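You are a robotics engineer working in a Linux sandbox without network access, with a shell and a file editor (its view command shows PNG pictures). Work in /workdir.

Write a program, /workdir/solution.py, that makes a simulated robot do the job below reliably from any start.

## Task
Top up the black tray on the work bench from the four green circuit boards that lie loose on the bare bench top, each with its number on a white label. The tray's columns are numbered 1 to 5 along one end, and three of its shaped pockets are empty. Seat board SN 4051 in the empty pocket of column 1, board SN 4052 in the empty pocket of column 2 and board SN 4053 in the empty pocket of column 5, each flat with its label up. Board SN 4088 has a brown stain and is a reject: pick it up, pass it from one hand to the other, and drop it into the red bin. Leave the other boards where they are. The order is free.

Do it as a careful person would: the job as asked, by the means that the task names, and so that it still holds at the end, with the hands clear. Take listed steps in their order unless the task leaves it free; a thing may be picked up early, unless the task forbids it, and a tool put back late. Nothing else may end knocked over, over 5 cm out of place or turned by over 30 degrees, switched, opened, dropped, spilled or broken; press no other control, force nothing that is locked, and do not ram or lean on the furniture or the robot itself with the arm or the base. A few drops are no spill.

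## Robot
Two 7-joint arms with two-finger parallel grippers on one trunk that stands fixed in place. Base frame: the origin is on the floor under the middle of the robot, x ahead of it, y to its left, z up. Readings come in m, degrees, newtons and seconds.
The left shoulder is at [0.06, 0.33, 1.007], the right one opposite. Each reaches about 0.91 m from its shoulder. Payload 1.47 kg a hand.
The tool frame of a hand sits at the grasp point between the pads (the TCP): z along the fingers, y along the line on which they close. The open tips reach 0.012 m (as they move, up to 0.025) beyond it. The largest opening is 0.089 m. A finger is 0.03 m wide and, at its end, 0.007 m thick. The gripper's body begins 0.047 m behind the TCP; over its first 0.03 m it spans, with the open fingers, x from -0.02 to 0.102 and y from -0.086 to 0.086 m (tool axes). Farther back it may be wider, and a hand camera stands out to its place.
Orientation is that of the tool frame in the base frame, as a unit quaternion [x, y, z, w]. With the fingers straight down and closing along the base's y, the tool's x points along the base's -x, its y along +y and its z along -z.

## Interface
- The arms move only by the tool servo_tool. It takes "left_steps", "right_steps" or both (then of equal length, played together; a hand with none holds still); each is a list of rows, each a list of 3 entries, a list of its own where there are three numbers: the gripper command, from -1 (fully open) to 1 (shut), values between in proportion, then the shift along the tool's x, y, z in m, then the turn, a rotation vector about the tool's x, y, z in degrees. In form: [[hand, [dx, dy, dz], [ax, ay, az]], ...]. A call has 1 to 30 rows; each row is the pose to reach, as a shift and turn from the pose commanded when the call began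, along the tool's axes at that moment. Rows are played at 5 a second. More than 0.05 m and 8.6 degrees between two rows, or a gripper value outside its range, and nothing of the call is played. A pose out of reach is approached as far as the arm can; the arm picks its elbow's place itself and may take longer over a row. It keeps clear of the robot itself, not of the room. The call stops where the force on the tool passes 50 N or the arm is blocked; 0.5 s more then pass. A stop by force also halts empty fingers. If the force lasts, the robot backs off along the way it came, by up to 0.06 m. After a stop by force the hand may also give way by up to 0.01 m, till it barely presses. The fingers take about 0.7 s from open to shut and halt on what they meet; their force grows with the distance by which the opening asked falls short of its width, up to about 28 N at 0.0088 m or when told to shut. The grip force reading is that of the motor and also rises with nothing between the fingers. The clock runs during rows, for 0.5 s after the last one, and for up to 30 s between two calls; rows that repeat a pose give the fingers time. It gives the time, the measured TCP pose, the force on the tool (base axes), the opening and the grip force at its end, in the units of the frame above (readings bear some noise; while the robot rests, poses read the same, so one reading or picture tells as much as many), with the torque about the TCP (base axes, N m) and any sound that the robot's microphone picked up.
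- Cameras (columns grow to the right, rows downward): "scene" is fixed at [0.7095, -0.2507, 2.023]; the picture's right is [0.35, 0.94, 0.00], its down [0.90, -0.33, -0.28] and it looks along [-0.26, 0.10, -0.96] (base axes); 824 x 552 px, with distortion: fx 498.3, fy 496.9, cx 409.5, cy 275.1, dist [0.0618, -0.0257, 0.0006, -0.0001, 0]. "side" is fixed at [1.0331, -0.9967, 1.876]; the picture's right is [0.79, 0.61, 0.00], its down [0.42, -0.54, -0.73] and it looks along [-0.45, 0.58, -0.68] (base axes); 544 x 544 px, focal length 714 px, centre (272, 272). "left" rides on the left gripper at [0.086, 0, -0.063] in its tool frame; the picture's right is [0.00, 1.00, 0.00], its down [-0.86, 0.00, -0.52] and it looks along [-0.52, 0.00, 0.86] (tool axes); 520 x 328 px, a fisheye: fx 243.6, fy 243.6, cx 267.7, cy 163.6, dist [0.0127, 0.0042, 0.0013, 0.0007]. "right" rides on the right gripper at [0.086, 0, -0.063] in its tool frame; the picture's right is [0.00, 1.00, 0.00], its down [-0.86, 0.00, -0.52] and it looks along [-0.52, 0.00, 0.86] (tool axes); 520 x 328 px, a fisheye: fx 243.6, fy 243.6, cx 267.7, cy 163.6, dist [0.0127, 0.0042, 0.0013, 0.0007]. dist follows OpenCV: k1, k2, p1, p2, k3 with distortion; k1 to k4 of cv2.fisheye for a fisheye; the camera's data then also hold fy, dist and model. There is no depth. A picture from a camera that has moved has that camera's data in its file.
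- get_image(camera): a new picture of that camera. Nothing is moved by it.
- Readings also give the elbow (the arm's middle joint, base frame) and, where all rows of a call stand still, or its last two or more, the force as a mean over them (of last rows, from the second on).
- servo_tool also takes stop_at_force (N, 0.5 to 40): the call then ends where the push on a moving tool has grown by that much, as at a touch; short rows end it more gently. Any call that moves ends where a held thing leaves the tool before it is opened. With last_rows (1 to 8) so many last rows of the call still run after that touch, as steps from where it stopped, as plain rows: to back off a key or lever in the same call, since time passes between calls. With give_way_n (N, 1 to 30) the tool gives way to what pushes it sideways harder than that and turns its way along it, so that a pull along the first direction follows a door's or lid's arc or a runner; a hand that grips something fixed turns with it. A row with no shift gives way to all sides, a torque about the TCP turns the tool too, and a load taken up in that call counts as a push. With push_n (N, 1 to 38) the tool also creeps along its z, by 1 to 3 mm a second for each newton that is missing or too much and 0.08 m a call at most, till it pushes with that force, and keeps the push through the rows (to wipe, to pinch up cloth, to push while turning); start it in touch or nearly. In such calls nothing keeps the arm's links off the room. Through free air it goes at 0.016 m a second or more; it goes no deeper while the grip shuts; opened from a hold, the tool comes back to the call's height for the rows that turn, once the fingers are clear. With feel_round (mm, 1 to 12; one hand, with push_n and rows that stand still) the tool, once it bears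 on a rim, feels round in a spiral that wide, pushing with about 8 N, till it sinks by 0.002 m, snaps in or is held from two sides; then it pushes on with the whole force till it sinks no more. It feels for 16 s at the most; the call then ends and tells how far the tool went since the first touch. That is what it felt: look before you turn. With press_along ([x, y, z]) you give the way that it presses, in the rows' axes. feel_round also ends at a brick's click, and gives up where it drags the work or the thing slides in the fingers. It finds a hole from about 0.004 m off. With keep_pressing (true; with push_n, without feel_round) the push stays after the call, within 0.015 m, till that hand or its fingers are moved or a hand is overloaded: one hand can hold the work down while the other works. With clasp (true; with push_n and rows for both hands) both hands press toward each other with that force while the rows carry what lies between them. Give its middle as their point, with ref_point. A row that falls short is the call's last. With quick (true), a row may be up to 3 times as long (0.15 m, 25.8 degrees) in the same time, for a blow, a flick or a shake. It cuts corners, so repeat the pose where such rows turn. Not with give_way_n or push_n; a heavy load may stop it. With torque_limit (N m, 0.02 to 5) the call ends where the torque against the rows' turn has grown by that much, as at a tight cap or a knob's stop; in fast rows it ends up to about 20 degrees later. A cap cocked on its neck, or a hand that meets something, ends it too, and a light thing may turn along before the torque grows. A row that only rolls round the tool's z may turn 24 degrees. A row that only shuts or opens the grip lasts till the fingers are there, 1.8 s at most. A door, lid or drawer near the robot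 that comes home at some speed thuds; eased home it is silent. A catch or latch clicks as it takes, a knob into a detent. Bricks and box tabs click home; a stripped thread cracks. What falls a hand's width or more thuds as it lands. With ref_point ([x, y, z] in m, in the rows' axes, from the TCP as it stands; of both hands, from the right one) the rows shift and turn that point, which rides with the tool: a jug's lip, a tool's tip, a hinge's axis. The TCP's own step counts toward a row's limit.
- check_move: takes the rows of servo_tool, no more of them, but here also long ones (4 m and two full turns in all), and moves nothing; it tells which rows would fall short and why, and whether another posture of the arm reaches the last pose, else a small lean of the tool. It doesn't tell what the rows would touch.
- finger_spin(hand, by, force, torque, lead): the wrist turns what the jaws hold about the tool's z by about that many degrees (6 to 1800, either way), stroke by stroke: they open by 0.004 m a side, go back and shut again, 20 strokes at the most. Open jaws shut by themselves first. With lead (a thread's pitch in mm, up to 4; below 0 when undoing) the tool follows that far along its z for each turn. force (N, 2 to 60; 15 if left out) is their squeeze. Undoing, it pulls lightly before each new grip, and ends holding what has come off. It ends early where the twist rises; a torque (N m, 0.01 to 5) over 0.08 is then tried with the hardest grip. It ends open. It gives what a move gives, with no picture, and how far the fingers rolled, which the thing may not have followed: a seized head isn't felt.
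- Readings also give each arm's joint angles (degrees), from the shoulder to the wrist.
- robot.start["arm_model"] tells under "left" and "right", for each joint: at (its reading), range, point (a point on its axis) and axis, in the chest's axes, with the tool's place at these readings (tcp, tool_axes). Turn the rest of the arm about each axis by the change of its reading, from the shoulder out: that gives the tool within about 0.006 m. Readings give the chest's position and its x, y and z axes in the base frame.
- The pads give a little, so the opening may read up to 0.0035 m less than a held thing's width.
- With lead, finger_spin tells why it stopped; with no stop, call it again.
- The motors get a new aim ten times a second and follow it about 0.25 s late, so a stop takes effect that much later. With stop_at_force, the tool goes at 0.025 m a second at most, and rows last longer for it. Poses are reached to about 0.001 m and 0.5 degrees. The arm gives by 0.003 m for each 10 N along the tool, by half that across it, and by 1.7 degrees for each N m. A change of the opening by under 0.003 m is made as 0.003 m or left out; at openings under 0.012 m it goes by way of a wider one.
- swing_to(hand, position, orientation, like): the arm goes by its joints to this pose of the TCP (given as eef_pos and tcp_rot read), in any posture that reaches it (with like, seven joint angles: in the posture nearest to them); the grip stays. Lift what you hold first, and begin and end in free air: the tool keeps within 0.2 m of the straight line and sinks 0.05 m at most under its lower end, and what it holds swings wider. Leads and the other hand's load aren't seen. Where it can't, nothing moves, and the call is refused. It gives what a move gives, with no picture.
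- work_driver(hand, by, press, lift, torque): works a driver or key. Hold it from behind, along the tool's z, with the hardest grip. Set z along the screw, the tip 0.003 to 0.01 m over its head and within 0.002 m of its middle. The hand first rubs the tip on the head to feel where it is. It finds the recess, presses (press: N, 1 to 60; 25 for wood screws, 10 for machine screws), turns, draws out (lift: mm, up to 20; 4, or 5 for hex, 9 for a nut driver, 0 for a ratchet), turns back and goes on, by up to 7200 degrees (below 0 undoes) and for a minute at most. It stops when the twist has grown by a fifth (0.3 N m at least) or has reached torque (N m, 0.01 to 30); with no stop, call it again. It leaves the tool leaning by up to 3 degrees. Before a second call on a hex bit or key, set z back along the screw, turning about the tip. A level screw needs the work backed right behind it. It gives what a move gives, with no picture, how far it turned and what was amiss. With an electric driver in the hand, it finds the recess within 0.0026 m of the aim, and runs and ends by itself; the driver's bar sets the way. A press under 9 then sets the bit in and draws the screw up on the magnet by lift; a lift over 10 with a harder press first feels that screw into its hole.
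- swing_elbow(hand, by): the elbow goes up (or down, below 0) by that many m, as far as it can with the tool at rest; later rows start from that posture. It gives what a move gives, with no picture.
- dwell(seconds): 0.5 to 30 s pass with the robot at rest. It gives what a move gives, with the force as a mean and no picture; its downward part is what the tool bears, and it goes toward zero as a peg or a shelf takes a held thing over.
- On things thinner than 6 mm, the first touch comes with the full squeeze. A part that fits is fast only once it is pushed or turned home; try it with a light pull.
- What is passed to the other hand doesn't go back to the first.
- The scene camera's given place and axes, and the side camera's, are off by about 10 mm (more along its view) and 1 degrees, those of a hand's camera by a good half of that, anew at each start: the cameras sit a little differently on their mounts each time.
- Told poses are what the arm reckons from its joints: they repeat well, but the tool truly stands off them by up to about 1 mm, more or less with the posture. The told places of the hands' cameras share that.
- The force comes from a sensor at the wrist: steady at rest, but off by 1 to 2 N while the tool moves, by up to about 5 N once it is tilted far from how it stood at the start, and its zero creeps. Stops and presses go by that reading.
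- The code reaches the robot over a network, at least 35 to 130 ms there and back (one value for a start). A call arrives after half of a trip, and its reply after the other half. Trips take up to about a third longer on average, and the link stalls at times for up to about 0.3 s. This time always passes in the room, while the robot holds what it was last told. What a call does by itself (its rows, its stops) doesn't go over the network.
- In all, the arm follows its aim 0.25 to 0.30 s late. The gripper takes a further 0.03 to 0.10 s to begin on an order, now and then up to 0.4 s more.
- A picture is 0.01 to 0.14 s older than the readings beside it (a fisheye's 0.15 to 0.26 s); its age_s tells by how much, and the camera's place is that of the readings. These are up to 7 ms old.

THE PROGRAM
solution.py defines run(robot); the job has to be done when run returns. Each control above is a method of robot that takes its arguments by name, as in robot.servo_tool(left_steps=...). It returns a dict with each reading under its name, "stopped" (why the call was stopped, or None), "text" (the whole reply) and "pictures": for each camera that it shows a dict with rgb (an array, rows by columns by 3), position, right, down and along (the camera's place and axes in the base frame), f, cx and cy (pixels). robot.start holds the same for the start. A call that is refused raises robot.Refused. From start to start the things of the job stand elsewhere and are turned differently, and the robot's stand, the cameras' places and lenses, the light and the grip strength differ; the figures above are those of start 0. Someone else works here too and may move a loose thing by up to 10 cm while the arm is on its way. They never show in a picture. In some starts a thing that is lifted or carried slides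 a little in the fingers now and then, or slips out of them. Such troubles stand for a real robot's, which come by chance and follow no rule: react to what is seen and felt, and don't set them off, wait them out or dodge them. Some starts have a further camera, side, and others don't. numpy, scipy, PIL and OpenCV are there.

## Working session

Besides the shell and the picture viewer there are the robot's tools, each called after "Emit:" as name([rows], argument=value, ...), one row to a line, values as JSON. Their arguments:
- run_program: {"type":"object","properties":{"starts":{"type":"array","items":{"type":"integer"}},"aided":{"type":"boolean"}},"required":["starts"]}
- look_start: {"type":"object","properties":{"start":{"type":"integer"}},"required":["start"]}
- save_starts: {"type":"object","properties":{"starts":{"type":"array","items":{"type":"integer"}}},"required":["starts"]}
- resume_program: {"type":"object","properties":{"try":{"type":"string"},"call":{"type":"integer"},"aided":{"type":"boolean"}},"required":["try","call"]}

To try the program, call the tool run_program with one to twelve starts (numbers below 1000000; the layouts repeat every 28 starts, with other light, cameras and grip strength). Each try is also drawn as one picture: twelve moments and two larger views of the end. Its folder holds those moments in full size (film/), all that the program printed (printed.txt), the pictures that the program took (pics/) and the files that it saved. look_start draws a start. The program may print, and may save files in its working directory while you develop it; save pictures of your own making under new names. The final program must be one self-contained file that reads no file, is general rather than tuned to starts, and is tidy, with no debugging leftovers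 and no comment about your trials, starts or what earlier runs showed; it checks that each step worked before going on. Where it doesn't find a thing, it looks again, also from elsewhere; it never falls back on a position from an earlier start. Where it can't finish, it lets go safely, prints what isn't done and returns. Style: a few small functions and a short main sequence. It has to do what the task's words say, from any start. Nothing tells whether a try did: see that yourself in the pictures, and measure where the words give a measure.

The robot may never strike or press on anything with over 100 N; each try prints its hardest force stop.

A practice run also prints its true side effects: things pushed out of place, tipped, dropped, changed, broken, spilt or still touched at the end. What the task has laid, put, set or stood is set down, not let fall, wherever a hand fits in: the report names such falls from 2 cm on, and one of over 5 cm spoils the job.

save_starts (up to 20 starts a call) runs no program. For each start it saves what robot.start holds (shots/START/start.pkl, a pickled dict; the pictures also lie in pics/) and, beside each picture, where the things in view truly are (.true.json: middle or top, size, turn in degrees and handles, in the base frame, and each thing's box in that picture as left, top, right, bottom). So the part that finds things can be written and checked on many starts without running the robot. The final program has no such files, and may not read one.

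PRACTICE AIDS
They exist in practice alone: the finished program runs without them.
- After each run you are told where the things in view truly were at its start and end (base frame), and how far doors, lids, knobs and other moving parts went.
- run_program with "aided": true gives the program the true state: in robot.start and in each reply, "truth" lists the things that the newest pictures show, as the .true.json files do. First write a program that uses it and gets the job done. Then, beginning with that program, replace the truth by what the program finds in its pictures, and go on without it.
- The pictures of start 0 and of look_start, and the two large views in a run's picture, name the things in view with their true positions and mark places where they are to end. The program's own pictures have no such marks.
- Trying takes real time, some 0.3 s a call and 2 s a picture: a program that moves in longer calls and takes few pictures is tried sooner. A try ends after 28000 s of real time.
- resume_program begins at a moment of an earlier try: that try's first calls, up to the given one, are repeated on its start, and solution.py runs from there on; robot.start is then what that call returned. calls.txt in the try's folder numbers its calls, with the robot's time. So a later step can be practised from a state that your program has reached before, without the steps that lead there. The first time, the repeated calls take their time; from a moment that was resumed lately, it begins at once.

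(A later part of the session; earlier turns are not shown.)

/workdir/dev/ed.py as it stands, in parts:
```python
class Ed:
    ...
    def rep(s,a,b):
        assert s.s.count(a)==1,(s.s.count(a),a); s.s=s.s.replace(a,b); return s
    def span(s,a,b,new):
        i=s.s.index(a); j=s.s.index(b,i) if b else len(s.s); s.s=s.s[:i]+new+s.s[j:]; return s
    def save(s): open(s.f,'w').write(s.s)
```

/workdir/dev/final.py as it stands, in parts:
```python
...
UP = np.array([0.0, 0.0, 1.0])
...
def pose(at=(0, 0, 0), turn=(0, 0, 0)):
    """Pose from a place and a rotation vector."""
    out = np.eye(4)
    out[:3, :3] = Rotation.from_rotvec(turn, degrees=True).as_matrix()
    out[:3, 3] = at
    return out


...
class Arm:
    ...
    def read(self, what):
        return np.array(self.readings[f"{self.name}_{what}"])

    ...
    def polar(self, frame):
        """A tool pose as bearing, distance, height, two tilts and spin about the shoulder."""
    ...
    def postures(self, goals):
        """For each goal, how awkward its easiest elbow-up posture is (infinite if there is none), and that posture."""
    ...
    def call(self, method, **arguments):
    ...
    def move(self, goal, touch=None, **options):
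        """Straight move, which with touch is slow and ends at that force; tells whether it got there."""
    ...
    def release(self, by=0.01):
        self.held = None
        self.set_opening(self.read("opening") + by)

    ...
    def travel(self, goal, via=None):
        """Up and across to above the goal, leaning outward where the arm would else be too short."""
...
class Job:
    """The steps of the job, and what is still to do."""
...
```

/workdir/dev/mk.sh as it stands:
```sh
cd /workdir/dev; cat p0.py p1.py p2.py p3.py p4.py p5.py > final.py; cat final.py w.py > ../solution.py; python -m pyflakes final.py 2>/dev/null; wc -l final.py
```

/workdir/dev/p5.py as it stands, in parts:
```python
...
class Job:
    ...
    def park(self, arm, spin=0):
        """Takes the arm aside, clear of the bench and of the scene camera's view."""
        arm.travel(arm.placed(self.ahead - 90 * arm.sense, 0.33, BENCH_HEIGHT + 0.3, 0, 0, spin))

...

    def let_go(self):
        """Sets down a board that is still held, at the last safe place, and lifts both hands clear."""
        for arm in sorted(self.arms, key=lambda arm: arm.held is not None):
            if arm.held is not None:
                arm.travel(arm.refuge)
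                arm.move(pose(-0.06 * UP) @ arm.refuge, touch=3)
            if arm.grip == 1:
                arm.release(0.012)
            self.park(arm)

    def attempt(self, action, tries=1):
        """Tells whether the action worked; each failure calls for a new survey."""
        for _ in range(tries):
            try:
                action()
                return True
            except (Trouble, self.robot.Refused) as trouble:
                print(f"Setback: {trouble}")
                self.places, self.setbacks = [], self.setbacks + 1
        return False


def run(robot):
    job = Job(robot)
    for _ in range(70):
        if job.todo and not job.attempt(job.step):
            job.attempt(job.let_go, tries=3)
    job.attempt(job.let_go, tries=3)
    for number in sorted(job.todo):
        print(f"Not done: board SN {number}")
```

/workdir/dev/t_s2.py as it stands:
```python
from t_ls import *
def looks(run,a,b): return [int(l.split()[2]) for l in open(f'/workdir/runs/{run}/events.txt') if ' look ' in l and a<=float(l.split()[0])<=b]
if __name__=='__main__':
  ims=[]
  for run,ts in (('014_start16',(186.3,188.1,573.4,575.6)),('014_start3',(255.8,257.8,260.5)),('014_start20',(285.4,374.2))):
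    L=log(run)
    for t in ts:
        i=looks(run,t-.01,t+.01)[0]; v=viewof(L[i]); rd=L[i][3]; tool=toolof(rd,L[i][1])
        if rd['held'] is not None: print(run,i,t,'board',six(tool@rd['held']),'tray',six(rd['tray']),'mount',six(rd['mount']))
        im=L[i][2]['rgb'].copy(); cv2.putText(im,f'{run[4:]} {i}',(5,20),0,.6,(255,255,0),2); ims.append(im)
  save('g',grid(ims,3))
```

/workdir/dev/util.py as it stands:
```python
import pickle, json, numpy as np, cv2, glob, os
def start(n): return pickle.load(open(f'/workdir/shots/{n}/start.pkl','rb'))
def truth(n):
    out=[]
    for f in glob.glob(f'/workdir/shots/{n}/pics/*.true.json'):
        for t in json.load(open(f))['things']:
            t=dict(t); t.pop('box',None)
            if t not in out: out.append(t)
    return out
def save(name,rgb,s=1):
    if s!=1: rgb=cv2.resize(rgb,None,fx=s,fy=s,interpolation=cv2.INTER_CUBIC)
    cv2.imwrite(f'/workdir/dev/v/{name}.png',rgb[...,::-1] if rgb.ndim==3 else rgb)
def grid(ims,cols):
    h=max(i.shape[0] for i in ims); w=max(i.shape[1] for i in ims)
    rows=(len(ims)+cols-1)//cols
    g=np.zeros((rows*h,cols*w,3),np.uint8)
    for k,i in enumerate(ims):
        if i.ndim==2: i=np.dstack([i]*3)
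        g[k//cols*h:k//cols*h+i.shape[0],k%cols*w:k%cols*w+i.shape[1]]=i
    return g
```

```bash
cd /workdir && cat dev/p2.py dev/p3.py
```

```text
# ---------------------------------------------------------------- shapes

LIGHT, GREEN, GOLD = np.array([(0.3, 0.4, 0.3), (-1, 2, -1), (1.5, -0.5, -1)])
BOARD, TRAY, BIN = (0.092, 0.058, 0.0136), (0.58, 0.42, 0.075), (0.16, 0.115, 0.06)
BOARD_CORNERS = np.array(list(itertools.product((-0.5, 0, 0.5), (-0.5, 0.5), (0, 1)))) * BOARD
PCB, CONNECTOR = 0.0016, (-0.034, -0.01)
OUTLINE = [(46, -29), (46, 29), (-13, 29), (-13, 10), (-46, 10), (-46, -29)]
POCKET = [(48.3, -31), (48.3, 31), (-16, 31), (-16, 12), (-48.3, 12), (-48.3, -31)]
PLATE, SEAT = 0.014, 0.031
CAMERA = np.array([0.086, 0, -0.063])
CELLS = {(row, column): pose((0.168 - 0.112 * row, 0.0735 * (column - 3), 0))
         for row in range(4) for column in range(1, 6)}


def rectangle(x0, x1, y0, y1):
    return [(x1, y0), (x1, y1), (x0, y1), (x0, y0)]


def disc(x, y, radius):
    return [(x + radius * np.cos(a), y + radius * np.sin(a)) for a in np.arange(8) * np.pi / 4]


# What is on a board: outline (mm), height (mm), brightness.
PARTS = {"label": (rectangle(31.8, 40.8, -5, 21), 1.7, 1.0),
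         "pins": (rectangle(5.6, 19, -3.6, 9.8), 1.8, 0.95),
         "chip": (rectangle(7.1, 17.5, -2.1, 8.3), 2.6, 0.3),
         "coil": (rectangle(-9.5, -0.5, 14.8, 25.3), 5.0, 0.3),
         "resistor": (rectangle(-8.6, -3.2, -19.7, -7.7), 3.0, 0.85),
         "diode": (rectangle(8.4, 14.8, 15.5, 23.7), 3.5, 0.85),
         "fuse": (rectangle(24.3, 28.3, -7.7, 0.3), 3.0, 0.85),
         "crystal": (rectangle(20, 28.3, 18.3, 22.5), 4.0, 0.95),
         "pad": (disc(41, -24, 3.1), 1.6, 0.85),
         "other pad": (disc(41, 24, 3.1), 1.6, 0.85),
         "can": (disc(18.6, -18.9, 5.5), 9.0, 0.8),
         "other can": (disc(34.3, -16.7, 5.5), 9.0, 0.8),
         "connector": (rectangle(-44.5, -25.5, -27.5, 7.5), 13.6, 0.25)}

# Digits as pen strokes, in tenths of a millimetre.
STROKES = {"0": [0, 18, 7, 14, 10, 5, 10, -5, 7, -14, 0, -18, -7, -14, -10, -5, -10, 5, -7, 14, 0, 18],
           "1": [-9, 11, 1, 18, 1, -17, -10, -17, 13, -17],
           "2": [-10, 11, -6, 17, 1, 18, 7, 16, 10, 9, 7, 2, -6, -9, -10, -17, 13, -17],
           "3": [-10, 11, -6, 17, 1, 18, 7, 16, 9, 9, 5, 2, -3, 1, 6, 0, 11, -8, 8, -15, 0, -18, -7, -16, -11, -10],
           "5": [11, 18, -7, 18, -9, 0, -3, 4, 5, 4, 10, -2, 11, -8, 7, -15, 0, -18, -7, -16, -11, -11],
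           "8": [0, 1, 7, 4, 9, 10, 6, 16, 0, 18, -6, 16, -9, 10, -7, 4,
                 7, -1, 10, -8, 7, -15, 0, -18, -7, -15, -10, -8, -7, -1, 0, 1]}


def edges(corners, height, colour, spacing, margin=0.0):
    """Rows of point, direction, outward normal and colour change along a flat polygon (mm)."""
    rows = []
    corners = np.array([(x, y, height) for x, y in corners]) / 1000
    for one, other in zip(corners, np.roll(corners, -1, 0)):
        length = norm(other - one) * 1000
        along = (other - one) / norm(other - one)
        count = max(1, round((length - 2 * margin) / spacing))
        for far in margin + (np.arange(count) + 0.5) / count * (length - 2 * margin):
            rows.append([one + along * far / 1000, along, np.cross(along, UP), colour])
    return np.array(rows)


def board_edges():
    rim = edges(OUTLINE, 1.6, -GREEN, 3.5, 1)
    colours = {**dict.fromkeys(("label", "pins", "resistor", "diode", "fuse"), GREEN),
               **dict.fromkeys(("chip", "coil"), LIGHT), **dict.fromkeys(("pad", "other pad"), -GOLD)}
    parts = [edges(*PARTS[name][:2], colour, 3, 0.5) for name, colour in colours.items()]
    return np.vstack([rim[rim[:, 0, 0] > -0.02], *parts])


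def back_edges():
    """The outline of a board that lies upside down, sloping from its connector to its cans."""
    rim = edges(OUTLINE, 0, -GREEN, 3.5, 1)
    rim[:, 0, 2] = 0.07 * rim[:, 0, 0]
    return rim


def tray_edges():
    rim = edges(POCKET, 1000 * PLATE, 2 * LIGHT, 7, 4)
    rim = rim[norm(rim[:, 0, :2] - (-0.048, CONNECTOR[1]), axis=1) > 0.011]
    return np.vstack([rim + [cell[:3, 3], [0] * 3, [0] * 3, [0] * 3] for cell in CELLS.values()])


def box_gap(points, frame, size, wall=np.inf):
    """How far the points keep from a box on the frame's plane, or from its walls: sideways, and upward."""
    local = carry(inv(frame), points)
    out = np.abs(local[..., :2]) - np.divide(size[:2], 2)
    beside = norm(out.clip(0), axis=-1) + out.max(-1).clip(max=0)
    return np.maximum(beside, -wall - beside), local[..., 2] - size[2]


def grid_points(half, cell):
    """Points of a grid on the plane z = 0, this far to each side of the origin."""
    x, y = np.meshgrid(*(np.arange(-round(h / cell), round(h / cell) + 1) * cell for h in half))
    return np.dstack([x, y, 0 * x])


def tip_reach(opening):
    """How far the finger tips stand beyond the TCP."""
    return np.sqrt(0.055 ** 2 - (opening / 2 - 0.009) ** 2) - 0.03


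def finger_edges(opening):
    half, tip = opening / 2, tip_reach(opening) - 0.0027
    rows = []
    for side in (-1, 1):
        x, y, z = np.eye(3) * [1, side, 1]
        for k in np.linspace(0, 1, 6):
            rows += [[0.016 * x + (half + 0.0068) * y + (tip - 0.002 - 0.007 * k) * z, z, y, LIGHT],
                     [0.016 * x + (half + 0.0035 + 0.0025 * k) * y + tip * z, y, z, LIGHT],
                     [-0.0144 * x + (half + 0.0002) * y + (tip - 0.006 - 0.022 * k) * z, z, -y, LIGHT],
                     [(0.01 - 0.02 * k) * x + half * y + (tip + 0.00127) * z, x, -y, LIGHT]]
    return np.array(rows)


def hand_blocks(opening):
    """The hand as convex blocks, each given by its corners in the tool frame; the fingers come first."""
    half, tip = opening / 2, tip_reach(opening)
    root = [(half, tip - 0.042), (half + 0.015, tip - 0.042)]
    finger = root + [(half, tip), (half + 0.009, tip)]
    link = root + [(0.051 + 0.8 * half, tip - 0.066 - 0.35 * half), (0.012, -0.08)]
    blocks = [[(x, side * y, z) for x in (-width, width) for y, z in section]
              for width, section in ((0.016, finger), (0.013, link)) for side in (-1, 1)]
    blocks.append([(x, y, z) for width, z in ((0.022, -0.047), (0.05, -0.22))
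                   for x in (-width, width) for y in (-0.05, 0.05)])
    for x, z in (((-0.058, -0.03), (-0.08, -0.12)), ((0.07, 0.105), (-0.06, -0.1))):
        blocks.append(list(itertools.product(x, (-0.02, 0.02), z)))
    return np.array(blocks)


@functools.cache
def hand_points(opening):
    blocks = hand_blocks(opening)
    one, other = np.triu_indices(8, 1)
    between = [blocks[:, one] * k + blocks[:, other] * (1 - k) for k in (0.3, 0.7)]
    return np.concatenate([blocks, *between], 1).reshape(-1, 3)


BOARD_EDGES, BACK_EDGES, TRAY_EDGES = board_edges(), back_edges(), tray_edges()


# ---------------------------------------------------------------- seeing

class View:
    """A picture, its colour cast taken out, with its camera."""

    def __init__(self, picture):
        self.lens = picture
        self.camera = frame_of(*(picture[key] for key in ("right", "down", "along", "position")))
        rgb = picture["rgb"].astype(np.float32)
        light = rgb.mean(2)
        bright = (light > np.percentile(light, 50)) & (rgb.max(2) < 250)
        cast = np.median(rgb[bright] / light[bright, None], 0)
        self.rgb = rgb / (cast * np.percentile(light, 90)).astype(np.float32)
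        self.clear = np.ones(light.shape, np.uint8)
        if picture.get("model") == "fisheye":
            rows, columns = np.indices(light.shape)
            self.clear[np.hypot(columns - picture["cx"], rows - picture["cy"]) > 1.02 * picture["f"]] = 0

    def project(self, points):
        x, y, z = np.moveaxis(carry(inv(self.camera), points), -1, 0)
        lens = self.lens
        k = lens.get("dist", np.zeros(5))
        if lens.get("model") == "fisheye":
            off = np.hypot(x, y) + 1e-9
            angle = np.arctan2(off, z)
            scale = angle * np.polyval([*k[::-1], 1], angle ** 2) / off
            u, v = x * scale, y * scale
        else:
            x, y = x / z, y / z
            square = x * x + y * y
            scale = np.polyval([k[4], k[1], k[0], 1], np.minimum(square, 1.5))
            u = x * scale + 2 * k[2] * x * y + k[3] * (square + 2 * x * x)
            v = y * scale + 2 * k[3] * x * y + k[2] * (square + 2 * y * y)
        return np.stack([lens["cx"] + lens["f"] * u, lens["cy"] + lens.get("fy", lens["f"]) * v], -1)

    def hide(self, frame, blocks):
        """Marks what these blocks cover as unseen."""
        for block in blocks:
            hull = cv2.convexHull(self.project(carry(frame, block)).round().astype(np.int32))
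            cv2.fillConvexPoly(self.clear, hull, 0)
            cv2.polylines(self.clear, [hull], True, 0, 5)

    def sample(self, pixels):
        """Colours at a grid of pixels, and whether they are seen."""
        pixels = pixels.astype(np.float32)
        seen = cv2.remap(self.clear, pixels, None, cv2.INTER_NEAREST) > 0
        return cv2.remap(self.rgb, pixels, None, cv2.INTER_CUBIC), seen

    def faces(self, frame):
        return carry(inv(frame), self.camera[:3, 3])[2] > 0

    def sees(self, points):
        return self.sample(self.project(points)[None])[1][0]

    def flat(self, frame, half, cell):
        """The picture as it lies on the frame's plane: columns along its x, rows along its y."""
        return self.sample(self.project(carry(frame, grid_points(half, cell))))

    def edge_offsets(self, model, frame, reach):
        """For each edge point: its pixel normal, how far along it the edge is seen, its strength, whether in view."""
        at, ahead, outside = (self.project(carry(frame, model[:, 0] + 0.001 * way))
                              for way in (0, model[:, 1], model[:, 2]))
        along = (ahead - at) / norm(ahead - at, axis=1, keepdims=True)
        normal = along[:, ::-1] * [1, -1]
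        size = ((outside - at) * normal).sum(1)
        normal *= np.sign(size)[:, None]
        steps = np.arange(-reach - 2, reach + 2.1, 0.5)
        line = at[:, None] + steps[:, None] * normal[:, None]
        colours = sum(self.sample(line + side * along[:, None])[0] for side in (-1, 0, 1)) / 3
        rise = np.gradient(gaussian_filter1d((colours @ model[:, 3, :, None])[..., 0], 1.5, mode="nearest"), axis=1)
        best = 3 + (rise * np.exp(-0.25 * (steps / reach) ** 2))[:, 3:-3].argmax(1)
        before, peak, after = (rise[np.arange(len(at)), best + k] for k in (-1, 0, 1))
        offset = steps[best] + np.clip(0.25 * (after - before) / np.maximum(2 * peak - before - after, 1e-6), -0.5, 0.5)
        return normal, offset, peak, self.sample(at[None])[1][0] & (np.abs(size) > 0.2)

    def fit(self, model, guess, slack, reaches=(6, 4, 2.5, 2)):
        """The pose near the guess at which the model's edges lie on the picture's, and the share that do.

        slack: how far the guess may be off along (mm) and about (degrees) its axes."""
        def placed(change):
            return guess @ pose(change[:3] / 1000, change[3:])

        change = np.zeros(6)
        prior = np.diag(1 / np.square(slack))
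        for reach in reaches:
            normal, offset, strength, seen = self.edge_offsets(model, placed(change), reach)
            if seen.sum() < 20:
                return guess, 0.0
            across = [(self.project(carry(placed(change + nudge), model[:, 0])) * normal).sum(1)
                      for nudge in np.vstack([np.zeros(6), 0.1 * np.eye(6)])]
            slope = (np.array(across[1:]) - across[0]).T / 0.1
            trust = seen * np.clip(strength / 0.012 - 0.25, 0, 1)
            step = np.zeros(6)
            for width in np.geomspace(reach, reach / 4, 8):
                weight = trust / (1 + ((offset - slope @ step) / width) ** 2) ** 2
                step = np.linalg.solve((slope.T * weight) @ slope + prior, (slope.T * weight) @ offset - prior @ change)
            change = change + step
        return placed(change), (trust * (np.abs(offset - slope @ step) < 0.9)).sum() / seen.sum()


def blur(picture, width):
    return cv2.GaussianBlur(picture, (0, 0), width)


@functools.cache
def board_templates(cell, step, label_side):
    """A board at each turn: its greenness, its brightness, and what it covers."""
    middle, half = 150, round(0.057 / cell)
    top = np.zeros((2 * middle + 1, 2 * middle + 1, 3), np.float32)
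    parts = [(corners, (0, light, 1)) for corners, _, light in PARTS.values() if label_side]
    for corners, colour in [(OUTLINE, (1, 0.65, 1)), *parts]:
        cv2.fillPoly(top, [np.round(2 * np.array(corners) + middle).astype(np.int32)], colour)
    top = blur(top, 1600 * cell)
    turned = []
    for turn in range(0, 360, step):
        warp = cv2.getRotationMatrix2D((middle, middle), -turn, 0.0005 / cell)
        warp[:, 2] += half - middle
        turned.append(cv2.warpAffine(top, warp, (2 * half + 1, 2 * half + 1)))
    green, light, cover = np.moveaxis(turned, -1, 0)
    return green, light / np.maximum(cover, 0.01), cover


def likeness(patches, templates, weights):
    """Weighted correlation of each patch with each template."""
    size = np.size(templates[0])
    patches, templates, weights = (np.reshape(stack, (len(stack), size)) for stack in (patches, templates, weights))
    weights = weights / weights.sum(1, keepdims=True)
    templates = templates - (templates * weights).sum(1, keepdims=True)
    spread = np.square(patches) @ weights.T - np.square(patches @ weights.T)
    return patches @ (templates * weights).T / np.sqrt((spread + 2e-4) * (np.square(templates) * weights).sum(1))


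def spot_boards(view, plane, half, least=0.55):
    """Rough poses of the boards that lie on this plane round its origin, the clearest first."""
    cell, step = 0.003, 6
    green, light, cover = board_templates(cell, step, view.faces(plane))
    rim = len(cover[0]) // 2
    colours, seen = view.flat(plane @ pose(PCB * UP), np.ceil(np.divide(half, cell) + rim) * cell, cell / 2)
    colours = blur(colours * seen[..., None], 1)[::2, ::2]
    maps = np.float32([colours @ GREEN / (blur(colours @ LIGHT, 3) + 0.1), colours @ LIGHT])
    greenish = (blur(maps[0], 5) - blur(maps[0], 16) > 0.012) & (cv2.dilate(blur(maps[0], 3), np.ones((25, 25))) < 0.6)
    rows, columns = np.nonzero(greenish[rim:-rim, rim:-rim])
    patches = np.lib.stride_tricks.sliding_window_view(maps, cover[0].shape, (1, 2))[:, rows, columns]
    scores = likeness(patches[0], green, np.array([cv2.dilate(one, np.ones((5, 5))) for one in cover]))
    if view.faces(plane):
        scores = np.minimum(scores, likeness(patches[1], light, cover ** 4))
    places = cell * np.column_stack([columns + rim - maps.shape[2] // 2, rows + rim - maps.shape[1] // 2, 0 * rows])
    boards = []
    while len(rows) and scores.max() > least:
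        place, turn = np.unravel_index(scores.argmax(), scores.shape)
        boards.append(plane @ pose(places[place], turn * step * UP))
        scores[norm(places - places[place], axis=1) < 0.035] = 0
    return boards


def spot_tray(view, plane, half):
    """Rough pose of the tray, from the grid of its boards, whose size also corrects the camera's distance."""
    boards = spot_boards(view, plane, half)
    places = np.array([board[:3, 3] for board in boards])
    cells = np.array([cell[:3, 3] for cell in CELLS.values()])
    votes = []
    for board, cell in itertools.product(boards, CELLS.values()):
        expected = carry(board @ inv(cell), cells)
        apart = norm(expected[:, None] - places, axis=2)
        filled = apart.min(1) < 0.025
        votes.append((filled.sum() - 0.7 * (view.sees(expected) & ~filled).sum(), filled, apart.argmin(1)))
    if not votes or max(vote[0] for vote in votes) < 4:
        raise Trouble("the tray is not in view")
    _, filled, nearest = max(votes, key=lambda vote: vote[0])
    warp, _ = cv2.estimateAffinePartial2D(cells[filled, :2].copy(), places[nearest[filled], :2].copy(),
                                          ransacReprojThreshold=0.012)
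    middle = np.append(warp[:, 2], plane[2, 3])
    view.camera[:3, 3] = middle + (view.camera[:3, 3] - middle) / norm(warp[:, 0])
    return pose(middle, heading(warp) * UP)


def spot_bin(view, centre, half):
    """Pose of the red bin's foot, x along its length."""
    cell, turns = 0.003, np.arange(0, 180, 4)
    colours, seen = view.flat(pose(centre + BIN[2] * UP), half, cell)
    colours = blur(colours, 1)
    red = np.uint8(seen & (colours[..., 0] - colours[..., 1:].max(2) > 0.25 * colours[..., 0] + 0.03))
    red = np.float32(np.where(cv2.morphologyEx(red, cv2.MORPH_CLOSE, np.ones((25, 25))), 1, -1 * seen))
    around = grid_points((0.105, 0.105), cell)
    shapes = [np.float32(box_gap(around, pose(turn=turn * UP), BIN)[0] < 0) for turn in turns]
    scores = np.array([cv2.filter2D(red, -1, shape, borderType=cv2.BORDER_CONSTANT) for shape in shapes])
    if scores.max() * cell ** 2 < 0.3 * BIN[0] * BIN[1]:
        raise Trouble("the red bin is not in view")
    turn, row, column = np.unravel_index(scores.argmax(), scores.shape)
    return pose(centre + cell * np.array([column - red.shape[1] // 2, row - red.shape[0] // 2, 0]), turns[turn] * UP)


def fit_tray(view, rough):
    """The pose of the tray near this one, from the pocket rims whose inner wall the camera sees."""
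    toward = carry(inv(rough), view.camera[:3, 3]) - TRAY_EDGES[:, 0]
    rims = TRAY_EDGES[(toward * TRAY_EDGES[:, 2]).sum(1) < 0.15 * toward[:, 2]]
    for reach, enough in ((0, 0.8), (4, 0.7)):
        shifts = grid_points((reach, reach), 1).reshape(-1, 3) * (0.009, 0.012, 0)
        fits = [view.fit(rims, rough @ pose(shift), [8, 8, 15, 1, 1, 2], (10, 6, 4, 2.5, 2)) for shift in shifts]
        tray, share = max(fits, key=lambda fit: fit[1] - 40 * gap(rough, fit[0])[0] ** 2)
        if share > enough:
            return view.fit(rims, tray, [8, 8, 8, 1, 1, 2], (3, 2))[0]
    raise Trouble("the tray is not where it was expected")


def green_area(view, frame, half):
    """How many square centimetres of this rectangle show the green of a board."""
    colours, seen = view.flat(frame, half, 0.002)
    return 0.04 * (seen & (blur(colours, 1) @ GREEN > 0.15 * blur(colours, 1) @ LIGHT + 0.03)).sum()


def match_board(view, guess):
    """The board's pose near this guess that suits the picture best, and how well it does."""
    if view.faces(guess):
        board, _ = view.fit(BOARD_EDGES, guess, [5, 5, 6, 6, 6, 5], (14, 10, 6, 4, 2.5, 2))
        return view.fit(BOARD_EDGES, board, [5, 5, 5, 4, 4, 5], (3, 2))
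    board, share = view.fit(BACK_EDGES, guess, [5, 5, 0.5, 0.5, 0.5, 5], (14, 10, 6, 4, 2.5, 2))
    patch = board @ pose((0.016, 0, 0)), (0.024, 0.024)
    return board, share * green_area(view, *patch) / max(8, 0.04 * view.flat(*patch, 0.002)[1].sum()) - 0.15


def fit_board(view, guesses):
    """The pose of the board that the picture shows near one of these poses."""
    board, share = max((match_board(view, guess) for guess in guesses), key=lambda fit: fit[1])
    if share < 0.5:
        raise Trouble("the board is not where it was expected")
    return board


def read_label(view, board):
    """For each number, how badly it fits the board's label and stain; a far view counts for little."""
    label, seen = view.flat(board @ pose((0.036, 0.0144, PCB), 90 * UP), (0.0052, 0.0031), 0.0001)
    chip, chip_seen = view.flat(board @ pose((0.0123, 0.0031, 0.0026)), (0.004, 0.004), 0.001)
    stained = (chip[..., 0] - chip[..., 2]).mean() > 0.25 * chip.mean()
    weight = np.clip((0.19 - gap(view.camera, board @ pose((0.036, 0.0144, 0)))[0]) / 0.05, 0.2, 1)
    dark, misfits = np.float32(-label @ LIGHT), []
    for number in NUMBERS:
        ink = np.zeros(seen.shape, np.float32)
        strokes = [np.reshape(STROKES[digit], (-1, 2)) + (x, 31) for digit, x in zip(number[1:], (19, 52, 85))]
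        cv2.polylines(ink, strokes, False, 1, 4)
        match = max(cv2.matchTemplate(dark, blur(ink, width)[5:-5, 12:-4], cv2.TM_CCOEFF_NORMED).max()
                    for width in (2.5, 3.5, 4.5, 6))
        misfits.append(seen.all() * weight * np.log(1 - match ** 2) + chip_seen.all() * (stained != (number == REJECT)))
    return np.array(misfits)


def empty_pockets(view, tray):
    """For each board that is to be seated, the cell of its column that shows no board."""
    pockets = {}
    for number, column in COLUMNS.items():
        places = [tray @ CELLS[row, column] @ pose((0.016, 0, 0)) for row in range(4)]
        empty = [row for row, place in enumerate(places)
                 if view.sees(place[None, :3, 3]) and green_area(view, place, (0.024, 0.024)) < 1.2]
        if len(empty) != 1:
            raise Trouble(f"column {column} does not show one empty pocket")
        pockets[number] = empty[0], column
    return pockets
```

```bash
cd /workdir && cat dev/lib.py dev/ed.py dev/ev.sh dev/t_arc.py; ls; ls tries 2>/dev/null | tail -30
```

```text
from util import *
for _k in range(6): exec(open(f'/workdir/dev/p{_k}.py').read())
np.set_printoptions(precision=4,suppress=True,linewidth=160)
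def u8(a): return np.clip(a,0,255).astype(np.uint8)
def toolof(rd,h): return pose(rd[h+'_eef_pos'],Rotation.from_quat(rd[h+'_tcp_rot']).as_rotvec(degrees=True))
def six(T): return np.r_[T[:3,3]*1000,turn_of(T)].round(1)
def draw(v,model,frame,s=2,reach=2):
    im=cv2.resize(u8(v.rgb*200*(0.6+0.4*v.clear[...,None])),None,fx=s,fy=s,interpolation=cv2.INTER_CUBIC)
    n,o,st,seen=v.edge_offsets(model,frame,reach); px=v.project(carry(frame,model[:,0]))
    for p,a,b,c in zip(px,o,st,seen):
        if c: cv2.circle(im,tuple(int(round(x)) for x in (p+.5)*s-.5),1,(0,0,255) if abs(a)<.9 and b>.01 else (255,0,0),-1)
    return im
def truetray(T):
    t=[t for t in T if t['name']=='station tray pocket B1'][0]
    return pose(t['top'],(0,0,t['yaw']-90))@inv(CELLS[1,1])
def log(run): return pickle.load(open(f'/workdir/runs/{run}/log.pkl','rb'))
def trueboards(T): return [pose((*t['centre'][:2],t['foot_top_z'][0]),(0,0,t['yaw']-90)) for t in T if t['name']=='circuit board' and 'centre' in t]
def pic(p): return {**{k:(np.array(v) if isinstance(v,list) else v) for k,v in json.load(open(p+'.json')).items()},'rgb':cv2.imread(p+'.png')[...,::-1].copy()}
def scenebench(n,b=None):
    s=start(n); T=truth(n); b=b or Bench(); v=View(s['pictures']['scene'])
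    rough=spot_tray(v,pose((.55,0,.88+SEAT)),(.6,.95)); tray=truetray(T); v.camera=tray@inv(rough)@v.camera
    b.update(v,tray); b.pockets={'4051':(1,1),'4052':(1,2),'4053':(0,5)}; b.rough=rough
    return b,v,T
class Ed:
    def __init__(s,f): s.f=f; s.s=open(f).read()
    def rep(s,a,b):
        assert s.s.count(a)==1,(s.s.count(a),a); s.s=s.s.replace(a,b); return s
    def span(s,a,b,new):
        i=s.s.index(a); j=s.s.index(b,i) if b else len(s.s); s.s=s.s[:i]+new+s.s[j:]; return s
    def save(s): open(s.f,'w').write(s.s)
# ev.sh run [from to]: condensed events
grep -v ' look ' /workdir/runs/$1/events.txt | awk -v a=${2:-0} -v b=${3:-99999} '$1>=a && $1<=b' | sed 's/  */ /g; s/stopped in row \([0-9]*\) ([a-z]* hand): the force on the tool changed by as much/touch\1/; s/, .handle.\(, .step.\)*//' | cut -c1-170
from t_s2 import *
class R: pass
def setup(run,t,name):
    L=log(run); e=L[looks(run,t-.01,t+.01)[0]]; r=R(); r.start=start(int(run.split('start')[1])%28); job=Job(r); arm=[a for a in job.arms if a.name==name][0]
    arm.readings.update(e[3]); arm.held=e[3]['held']; sc=[x for x in L if x[0]=='scene'][0]; v=View(sc[2]); rough=spot_tray(v,pose((.55,0,.911)),(.6,.95)); tray=e[3]['tray']
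    v.camera=tray@inv(rough)@v.camera; job.bench.update(v,tray); job.bench.pockets={'4051':(1,1),'4052':(1,2),'4053':(0,5)}; job.bench.single_out(arm.tool@arm.held); return job,arm
if __name__=='__main__':
  for run,t,name,num in (('023_start319',481.6,'right','4053'),('021_start202',439.0,'right','4053'),('021_start202',912.3,'left','4051')):
    job,arm=setup(run,t,name); b=job.bench; goal=b.pocket(num)@pose(.025*UP)@inv(arm.held)
    via=carry(b.tray,carry(inv(b.tray),(arm.tool@arm.held)[:3,3]).clip((0,-.13,0),(.168,.13,0)))
    for lean in (0,8,16,24):
        p=arm.arc(goal,via,lean)[::14]; c,q=arm.postures(p); print(run,lean,c.round(1)); 
        if lean==0: print('  z',p[:,2,3].round(2),'\n  q4',q[:,3].round(),'\n  q7',q[:,6].round())
dev
pics
runs
shots
solution.py
start0
```

```bash
cd /workdir && python - <<'E'
import sys; sys.path.insert(0,'dev')
from ed import Ed
e=Ed('dev/p5.py')
e.span('    def let_go(self):','    def attempt(self','''    def let_go(self, arm):
        """Sets down a board that is still held, at the last safe place if it gets there, and lifts the hand clear."""
        self.attempt(lambda: arm.held is None or arm.travel(arm.refuge), tries=2)
        if arm.held is not None:
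            arm.move(pose(-0.25 * UP) @ arm.tool, touch=3)
        if arm.grip == 1:
            arm.release(0.012)
        self.park(arm)

    def clear_hands(self):
        for arm in sorted(self.arms, key=lambda arm: arm.held is not None):
            self.attempt(functools.partial(self.let_go, arm), tries=3)

''')
e.rep('''            job.attempt(job.let_go, tries=3)
    job.attempt(job.let_go, tries=3)
''','''            job.clear_hands()
    job.clear_hands()
''')
e.save()
E
sh dev/mk.sh; head -5 runs/022_start307/calls.txt; awk '{print}' runs/022_start307/calls.txt | grep -n -E ' 33[0-9]\.[0-9]' | cut -c1-150 | head -20; grep -E ' 2[78][0-9]\.[0-9]' runs/023_start316/calls.txt | cut -c1-150 | head -20
```

```text
1247 final.py
1 0.1 s check_move
2 5.3 s servo_tool
3 5.3 s check_move
4 10.5 s servo_tool
5 10.5 s get_image
180:180 330.8 s servo_tool
181:181 330.8 s check_move
182:182 334.2 s servo_tool
183:183 337.0 s servo_tool
184:184 337.0 s get_image
185:185 338.9 s servo_tool
186:186 339.0 s check_move
154 270.0 s servo_tool
155 270.1 s check_move
156 273.0 s servo_tool
157 274.4 s servo_tool
158 274.5 s check_move
159 279.7 s servo_tool
160 279.8 s get_image
161 282.1 s check_move
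162 283.4 s servo_tool
163 286.6 s servo_tool
164 289.8 s servo_tool
165 289.9 s get_image
```

View /workdir/start0/pics/000_side.png

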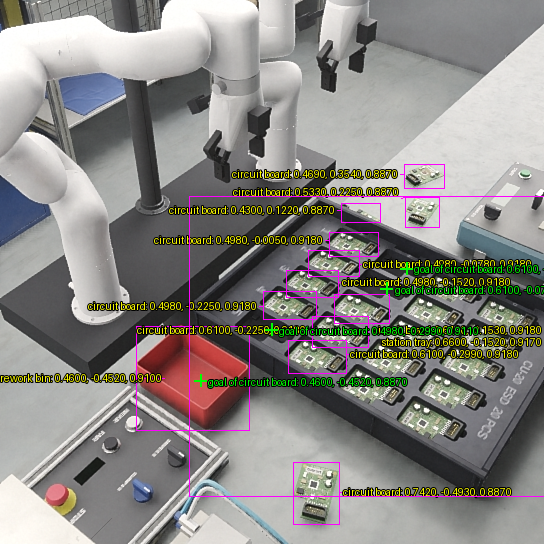

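```bash
cd /workdir && cat dev/final.py > solution.py && cat >> solution.py <<'E'


def run(robot):
    np.set_printoptions(suppress=True, linewidth=200, precision=2)
    job = Job(robot)
    for arm in job.arms:
        print(arm.name, 'now', arm.read('joint angles'), arm.polar(arm.tool), arm.read('elbow'))
    for arm in job.arms:
        job.park(arm)
        like = arm.postures([arm.tool])[1][0]
        print(arm.name, 'parked', arm.read('joint angles'), 'like', like, arm.read('elbow'), arm.readings['time_s'])
        try:
            s = arm.call('swing_to', hand=arm.name, like=like.tolist(), position=arm.read('eef_pos').tolist(), orientation=arm.read('tcp_rot').tolist())
            print(' swung', s, arm.read('joint angles'), arm.read('elbow'), arm.readings['time_s'], arm.readings['text'][:300])
        except robot.Refused as r:
            print('refused', r)
E
```

```text
(no output)
```

Emit:
resume_program(try="022_start307", call=184)

```text
start 307: the program ran to its end; ended at 352 s after 7 calls; force stops 0; side effects: none; picture: runs/025_start307/film.png
truly, at the start (base frame, m): circuit board middle [0.471, 0.398, 0.887], turned 115.0 degrees; rework bin middle [0.495, -0.458, 0.91], turned -177.0 degrees; circuit board middle [0.623, 0.242, 0.887], turned 161.0 degrees; station tray pocket B1 top [0.66, -0.017, 0.911], turned -90.0 degrees; circuit board middle [0.488, 0.27, 0.887], turned 15.0 degrees; station tray pocket B2 top [0.66, -0.091, 0.911], turned -90.0 degrees; circuit board middle [0.83, -0.504, 0.887], turned -104.0 degrees; station tray pocket A5 top [0.548, -0.311, 0.911], turned -90.0 degrees; circuit board middle [0.548, -0.017, 0.918], turned -90.0 degrees; circuit board middle [0.548, -0.164, 0.918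], turned -91.0 degrees; circuit board middle [0.548, -0.237, 0.918], turned -90.0 degrees; circuit board middle [0.548, -0.09, 0.918], turned -91.0 degrees; circuit board middle [0.66, -0.165, 0.918], turned -90.0 degrees; circuit board middle [0.66, -0.237, 0.918], turned -90.0 degrees; circuit board middle [0.66, -0.311, 0.918], turned -89.0 degrees; tester power switch middle [0.747, 0.21, 0.966], turned to 0.0 degrees (shut 0.0, open 90.0)
truly, at the end (base frame, m): circuit board middle [0.471, 0.398, 0.887], turned 115.0 degrees; rework bin middle [0.495, -0.458, 0.91], turned -177.0 degrees; circuit board middle [0.661, -0.018, 0.918], turned -90.0 degrees; station tray pocket B1 top [0.66, -0.017, 0.911], turned -90.0 degrees; circuit board middle [0.661, -0.092, 0.918], turned -90.0 degrees; station tray pocket B2 top [0.66, -0.091, 0.911], turned -90.0 degrees; circuit board middle [0.548, -0.311, 0.918], turned -90.0 degrees; station tray pocket A5 top [0.548, -0.311, 0.911], turned -90.0 degrees
truly, parts that move: tester power switch turns from 0 (shut) to 90 (open) degrees: 0 at the start, 0 to 0 on the way, 0 at the end; green start button slides from 0 (shut) to 4 (open) mm: -0 at the start, -0 to -0 on the way, -0 at the end; white near button slides from 0 (shut) to 4 (open) mm: -0 at the start, -0 to -0 on the way, -0 at the end; black far button slides from 0 (shut) to 4 (open) mm: -0 at the start, -0 to -0 on the way, -0 at the end; red stop button slides from 0 (shut) to 7 (open) mm: 0 at the start, 0 to 0 on the way, 0 at the end; drive switch turns from 0 (shut) to 90 (open) degrees: 0 at the start, 0 to 0 on the way, 0 at the end; clamp switch turns from 0 (shut) to 90 (open) degrees: 0 at the start, 0 to 0 on the way, 0 at the end; tester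 lid turns from 0 (shut) to 100 (open) degrees: 100 at the start, 100 to 100 on the way, 100 at the end
left now [-160.4   65.3  141.5   98.7  -47.1  129.6   56.2] [89.9   0.33  1.18 -0.24  0.08 -0.22] [-0.16  0.44  1.17]
right now [ 44.2  31.1 -33.5  78.3  17.1  75.2 -37.9] [20.13  0.61  0.98 -0.09 -0.35 28.03] [ 0.21 -0.22  1.23]
left parked [-160.4   65.3  141.5   98.7  -47.1  129.6   56.2] like [-90.03 -23.99  -0.06 104.92   0.23  99.16  -0.37] [-0.16  0.44  1.17] 337.0
 swung None [-92.4 -23.9   1.8 104.8   0.8  99.3  -1. ] [0.06 0.26 1.3 ] 341.0 time_s: 341.0
left_eef_pos: [0.0608, 0.6604, 1.1801]
left_tcp_rot: [0.709, 0.705, -0.001, 0.001]
left_contact_force: [-0.5, 0.1, 0.2]
left_ft_torque: [-0.02, -0.08, 0.0]
left_opening: 0.0449
left_grasp_force: 0.0
left_joint angles: [-92.4, -23.9, 1.8, 104.8, 0.8, 99.3, -1.0]
left_elbow: [0.0649, 0.2
right parked [ -4.  -48.4 -42.9 101.6 -33.8 113.9  39.4] like [-89.85 -23.95   0.01 104.79  -0.07  99.22   0.24] [-0.14 -0.35  1.23] 349.3
 swung None [-92.8 -23.9   2.  104.8   0.8  99.3  -0.5] [ 0.07 -0.26  1.3 ] 351.8 time_s: 351.8
left_eef_pos: [0.0608, 0.6604, 1.1801]
left_tcp_rot: [0.709, 0.705, -0.001, 0.002]
left_contact_force: [-0.2, 0.1, 0.0]
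left_ft_torque: [-0.02, -0.05, 0.01]
left_opening: 0.0449
left_grasp_force: 0.1
left_joint angles: [-92.4, -23.9, 1.7, 104.7, 0.8, 99.3, -1.0]
left_elbow: [0.0649, 0.
```

Emit:
resume_program(try="023_start316", call=160)

```text
start 316: the program ran to its end; ended at 291 s after 4 calls; force stops 0; side effects: none; picture: runs/026_start316/film.png
truly, at the start (base frame, m): circuit board middle [0.515, 0.425, 0.887], turned 65.0 degrees; rework bin middle [0.6, -0.464, 0.91], turned 6.0 degrees; circuit board middle [0.608, 0.133, 0.887], turned 82.0 degrees; station tray pocket B1 top [0.61, 0.005, 0.911], turned -90.0 degrees; circuit board middle [0.556, 0.279, 0.887], turned -35.0 degrees; station tray pocket B2 top [0.61, -0.069, 0.911], turned -90.0 degrees; circuit board middle [0.796, -0.421, 0.887], turned -121.0 degrees; station tray pocket A5 top [0.498, -0.289, 0.911], turned -90.0 degrees; circuit board middle [0.498, -0.215, 0.918], turned -90.0 degrees; circuit board middle [0.498, 0.005, 0.918], turned -90.0 degrees; circuit board middle [0.498, -0.142, 0.918], turned -91.0 degrees; circuit board middle [0.498, -0.068, 0.918], turned -91.0 degrees; circuit board middle [0.61, -0.215, 0.918], turned -90.0 degrees; tester power switch middle [0.697, 0.21, 0.966], turned to 0.0 degrees (shut 0.0, open 90.0); circuit board middle [0.61, -0.143, 0.918], turned -90.0 degrees; circuit board middle [0.61, -0.289, 0.918], turned -89.0 degrees
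truly, at the end (base frame, m): circuit board middle [0.515, 0.425, 0.887], turned 65.0 degrees; rework bin middle [0.6, -0.464, 0.91], turned 6.0 degrees; circuit board middle [0.61, 0.006, 0.918], turned -90.0 degrees; station tray pocket B1 top [0.61, 0.005, 0.911], turned -90.0 degrees; circuit board middle [0.556, 0.279, 0.887], turned -35.0 degrees; station tray pocket B2 top [0.61, -0.069, 0.911], turned -90.0 degrees; circuit board middle [0.498, -0.289, 0.918], turned -90.0 degrees; station tray pocket A5 top [0.498, -0.289, 0.911], turned -90.0 degrees
truly, parts that move: tester power switch turns from 0 (shut) to 90 (open) degrees: 0 at the start, 0 to 0 on the way, 0 at the end; green start button slides from 0 (shut) to 4 (open) mm: -0 at the start, -0 to -0 on the way, -0 at the end; white near button slides from 0 (shut) to 4 (open) mm: -0 at the start, -0 to -0 on the way, -0 at the end; black far button slides from 0 (shut) to 4 (open) mm: -0 at the start, -0 to -0 on the way, -0 at the end; red stop button slides from 0 (shut) to 7 (open) mm: 0 at the start, 0 to 0 on the way, 0 at the end; drive switch turns from 0 (shut) to 90 (open) degrees: 0 at the start, 0 to 0 on the way, 0 at the end; clamp switch turns from 0 (shut) to 90 (open) degrees: 0 at the start, 0 to 0 on the way, 0 at the end; red air valve turns from 0 (shut) to 90 (open) degrees: 0 at the start, 0 to 0 on the way, 0 at the end
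left now [ -3.8 -16.7   4.2 128.2   8.9  54.8 -28. ] [ -3.4    0.45   1.03  -5.39 -14.05 -20.69] [0.03 0.32 1.3 ]
right now [  55.1   26.8 -156.4  104.3   10.5  100.6  -12.1] [-89.83   0.33   1.18  -0.     0.16   0.23] [ 0.13 -0.27  1.29]
left parked [-47.8 -29.2 -27.6 104.8 -13.2 101.1  15.3] like [-90.2  -24.37  -0.06 105.23   0.22  99.07  -0.06] [-0.03  0.27  1.29] 285.1
 swung None [-92.4 -24.5   1.5 105.4   0.8  98.8  -0.8] [0.06 0.26 1.29] 286.7 time_s: 286.7
left_eef_pos: [0.0594, 0.6594, 1.1791]
left_tcp_rot: [0.706, 0.708, 0.002, 0.0]
left_contact_force: [-0.1, 0.2, -0.2]
left_ft_torque: [-0.03, -0.02, 0.01]
left_opening: 0.0887
left_grasp_force: 0.0
left_joint angles: [-92.4, -24.5, 1.5, 105.4, 0.8, 98.8, -0.8]
left_elbow: [0.064, 0.257
right parked [  55.1   26.8 -156.4  104.3   10.5  100.6  -12.1] like [-89.81 -23.63   0.01 104.56   0.    99.23  -0.2 ] [ 0.13 -0.27  1.29] 286.7
 swung None [-92.4 -23.8   1.9 104.8   0.8  99.1  -0.9] [ 0.07 -0.26  1.3 ] 290.8 time_s: 290.8
left_eef_pos: [0.0593, 0.6589, 1.1798]
left_tcp_rot: [0.706, 0.708, 0.002, 0.0]
left_contact_force: [-0.1, 0.0, -0.2]
left_ft_torque: [-0.02, -0.02, 0.02]
left_opening: 0.0887
left_grasp_force: 0.0
left_joint angles: [-92.3, -24.5, 1.4, 105.4, 0.8, 98.9, -0.7]
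left_elbow: [0.0641, 0.25
```

```bash
cd /workdir/dev && cat > t_park.py <<'E'
import pickle,glob,numpy as np
np.set_printoptions(suppress=True,linewidth=200)
for f in sorted(glob.glob('/workdir/runs/02[23]_*/log.pkl')):
    L=pickle.load(open(f,'rb'))
    for h in ('left','right'):
        out=[];last=None
        for e in L:
            r=e[3]
            if not r: continue
            p=np.array(r[h+'_eef_pos']); q=np.array(r[h+'_joint angles'])
            if abs(p[2]-1.18)<.004 and abs(np.hypot(p[0]-.06,abs(p[1])-.33)-.33)<.005:
                if last is None or np.abs(q-last).max()>8: out.append(f"{q[0]:.0f}/{q[1]:.0f}/{q[2]:.0f}")
                last=q
        print(f.split('/')[-2][-3:],h[0],' '.join(out)[:200])
E
python t_park.py
```

```text
301 l -43/-30/-30 -28/-35/-37 -54/-28/-24
301 r -40/-31/-32
302 l -28/-35/-37 -49/-29/-27 -35/-33/-34
302 r -27/-36/-38 -52/-28/-25 -18/-41/-40
303 l -33/-34/-35 -40/-32/-32
303 r -24/-37/-39 -14/-42/-42
304 l -27/-36/-38
304 r -26/-36/-38
305 l -30/-35/-36 -39/-31/-32 -56/-27/-22 -66/-25/-16
305 r -27/-36/-38 -18/-41/-40
306 l -21/-39/-40 -43/-30/-30
306 r -33/-34/-35 -46/-30/-28
307 l -31/-34/-36 -68/-26/-15 -160/65/142
307 r -32/-34/-36 -7/-47/-42
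308 l -33/-33/-35 -17/-41/-41 -45/-29/-29 -56/-27/-22
308 r -30/-34/-37 -83/-24/-5 -161/65/142
309 l -28/-35/-38 -6/-48/-43 12/-60/-41
309 r -24/-37/-38 -10/-45/-42
310 l -16/-42/-41 -39/-32/-32
310 r -22/-38/-39 -42/-31/-31
311 l -17/-40/-41 -38/-32/-33
311 r -42/-30/-30 -15/-42/-42
312 l -30/-34/-36 -47/-30/-28 -30/-34/-37 -57/-27/-22 -76/-25/-10 -161/64/141
312 r -20/-40/-40
313 l -38/-31/-33 -58/-26/-21 -75/-24/-10
313 r -30/-34/-36 -55/-28/-23
314 l -40/-31/-32 -12/-44/-42
314 r -31/-34/-36 -42/-31/-31
315 l -34/-33/-35 -5/-48/-43 -18/-40/-40
315 r -24/-37/-39 -43/-30/-31
316 l -25/-37/-38 -48/-29/-27 -57/-26/-22
316 r -25/-37/-38 55/27/-156
317 l -30/-35/-36 -50/-28/-26 -72/-25/-12
317 r -33/-33/-35 -104/-24/10
318 l -35/-33/-34 -12/-43/-42
318 r -30/-35/-37 -44/-30/-30
319 l -29/-35/-37 -48/-29/-28
319 r -20/-39/-40 -59/-26/-21 -47/-29/-28
320 l -19/-40/-40 -3/-50/-42 -30/-34/-36
320 r -20/-39/-40 -36/-33/-34
321 l -37/-32/-33 -61/-26/-19 -79/-25/-8
321 r -25/-37/-39 -33/-34/-35
322 l -29/-35/-37 -20/-39/-40 -5/-48/-43
322 r -20/-40/-40 -11/-44/-42
323 l -36/-33/-34 -52/-28/-25 -37/-32/-34 -47/-29/-28 -81/-24/-6 -161/64/141 -88/-24/-2
323 r -12/-43/-42
324 l -40/-31/-32 -53/-27/-25 -85/-24/-3 -161/65/142
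324 r -26/-37/-38 3/-53/-42
```

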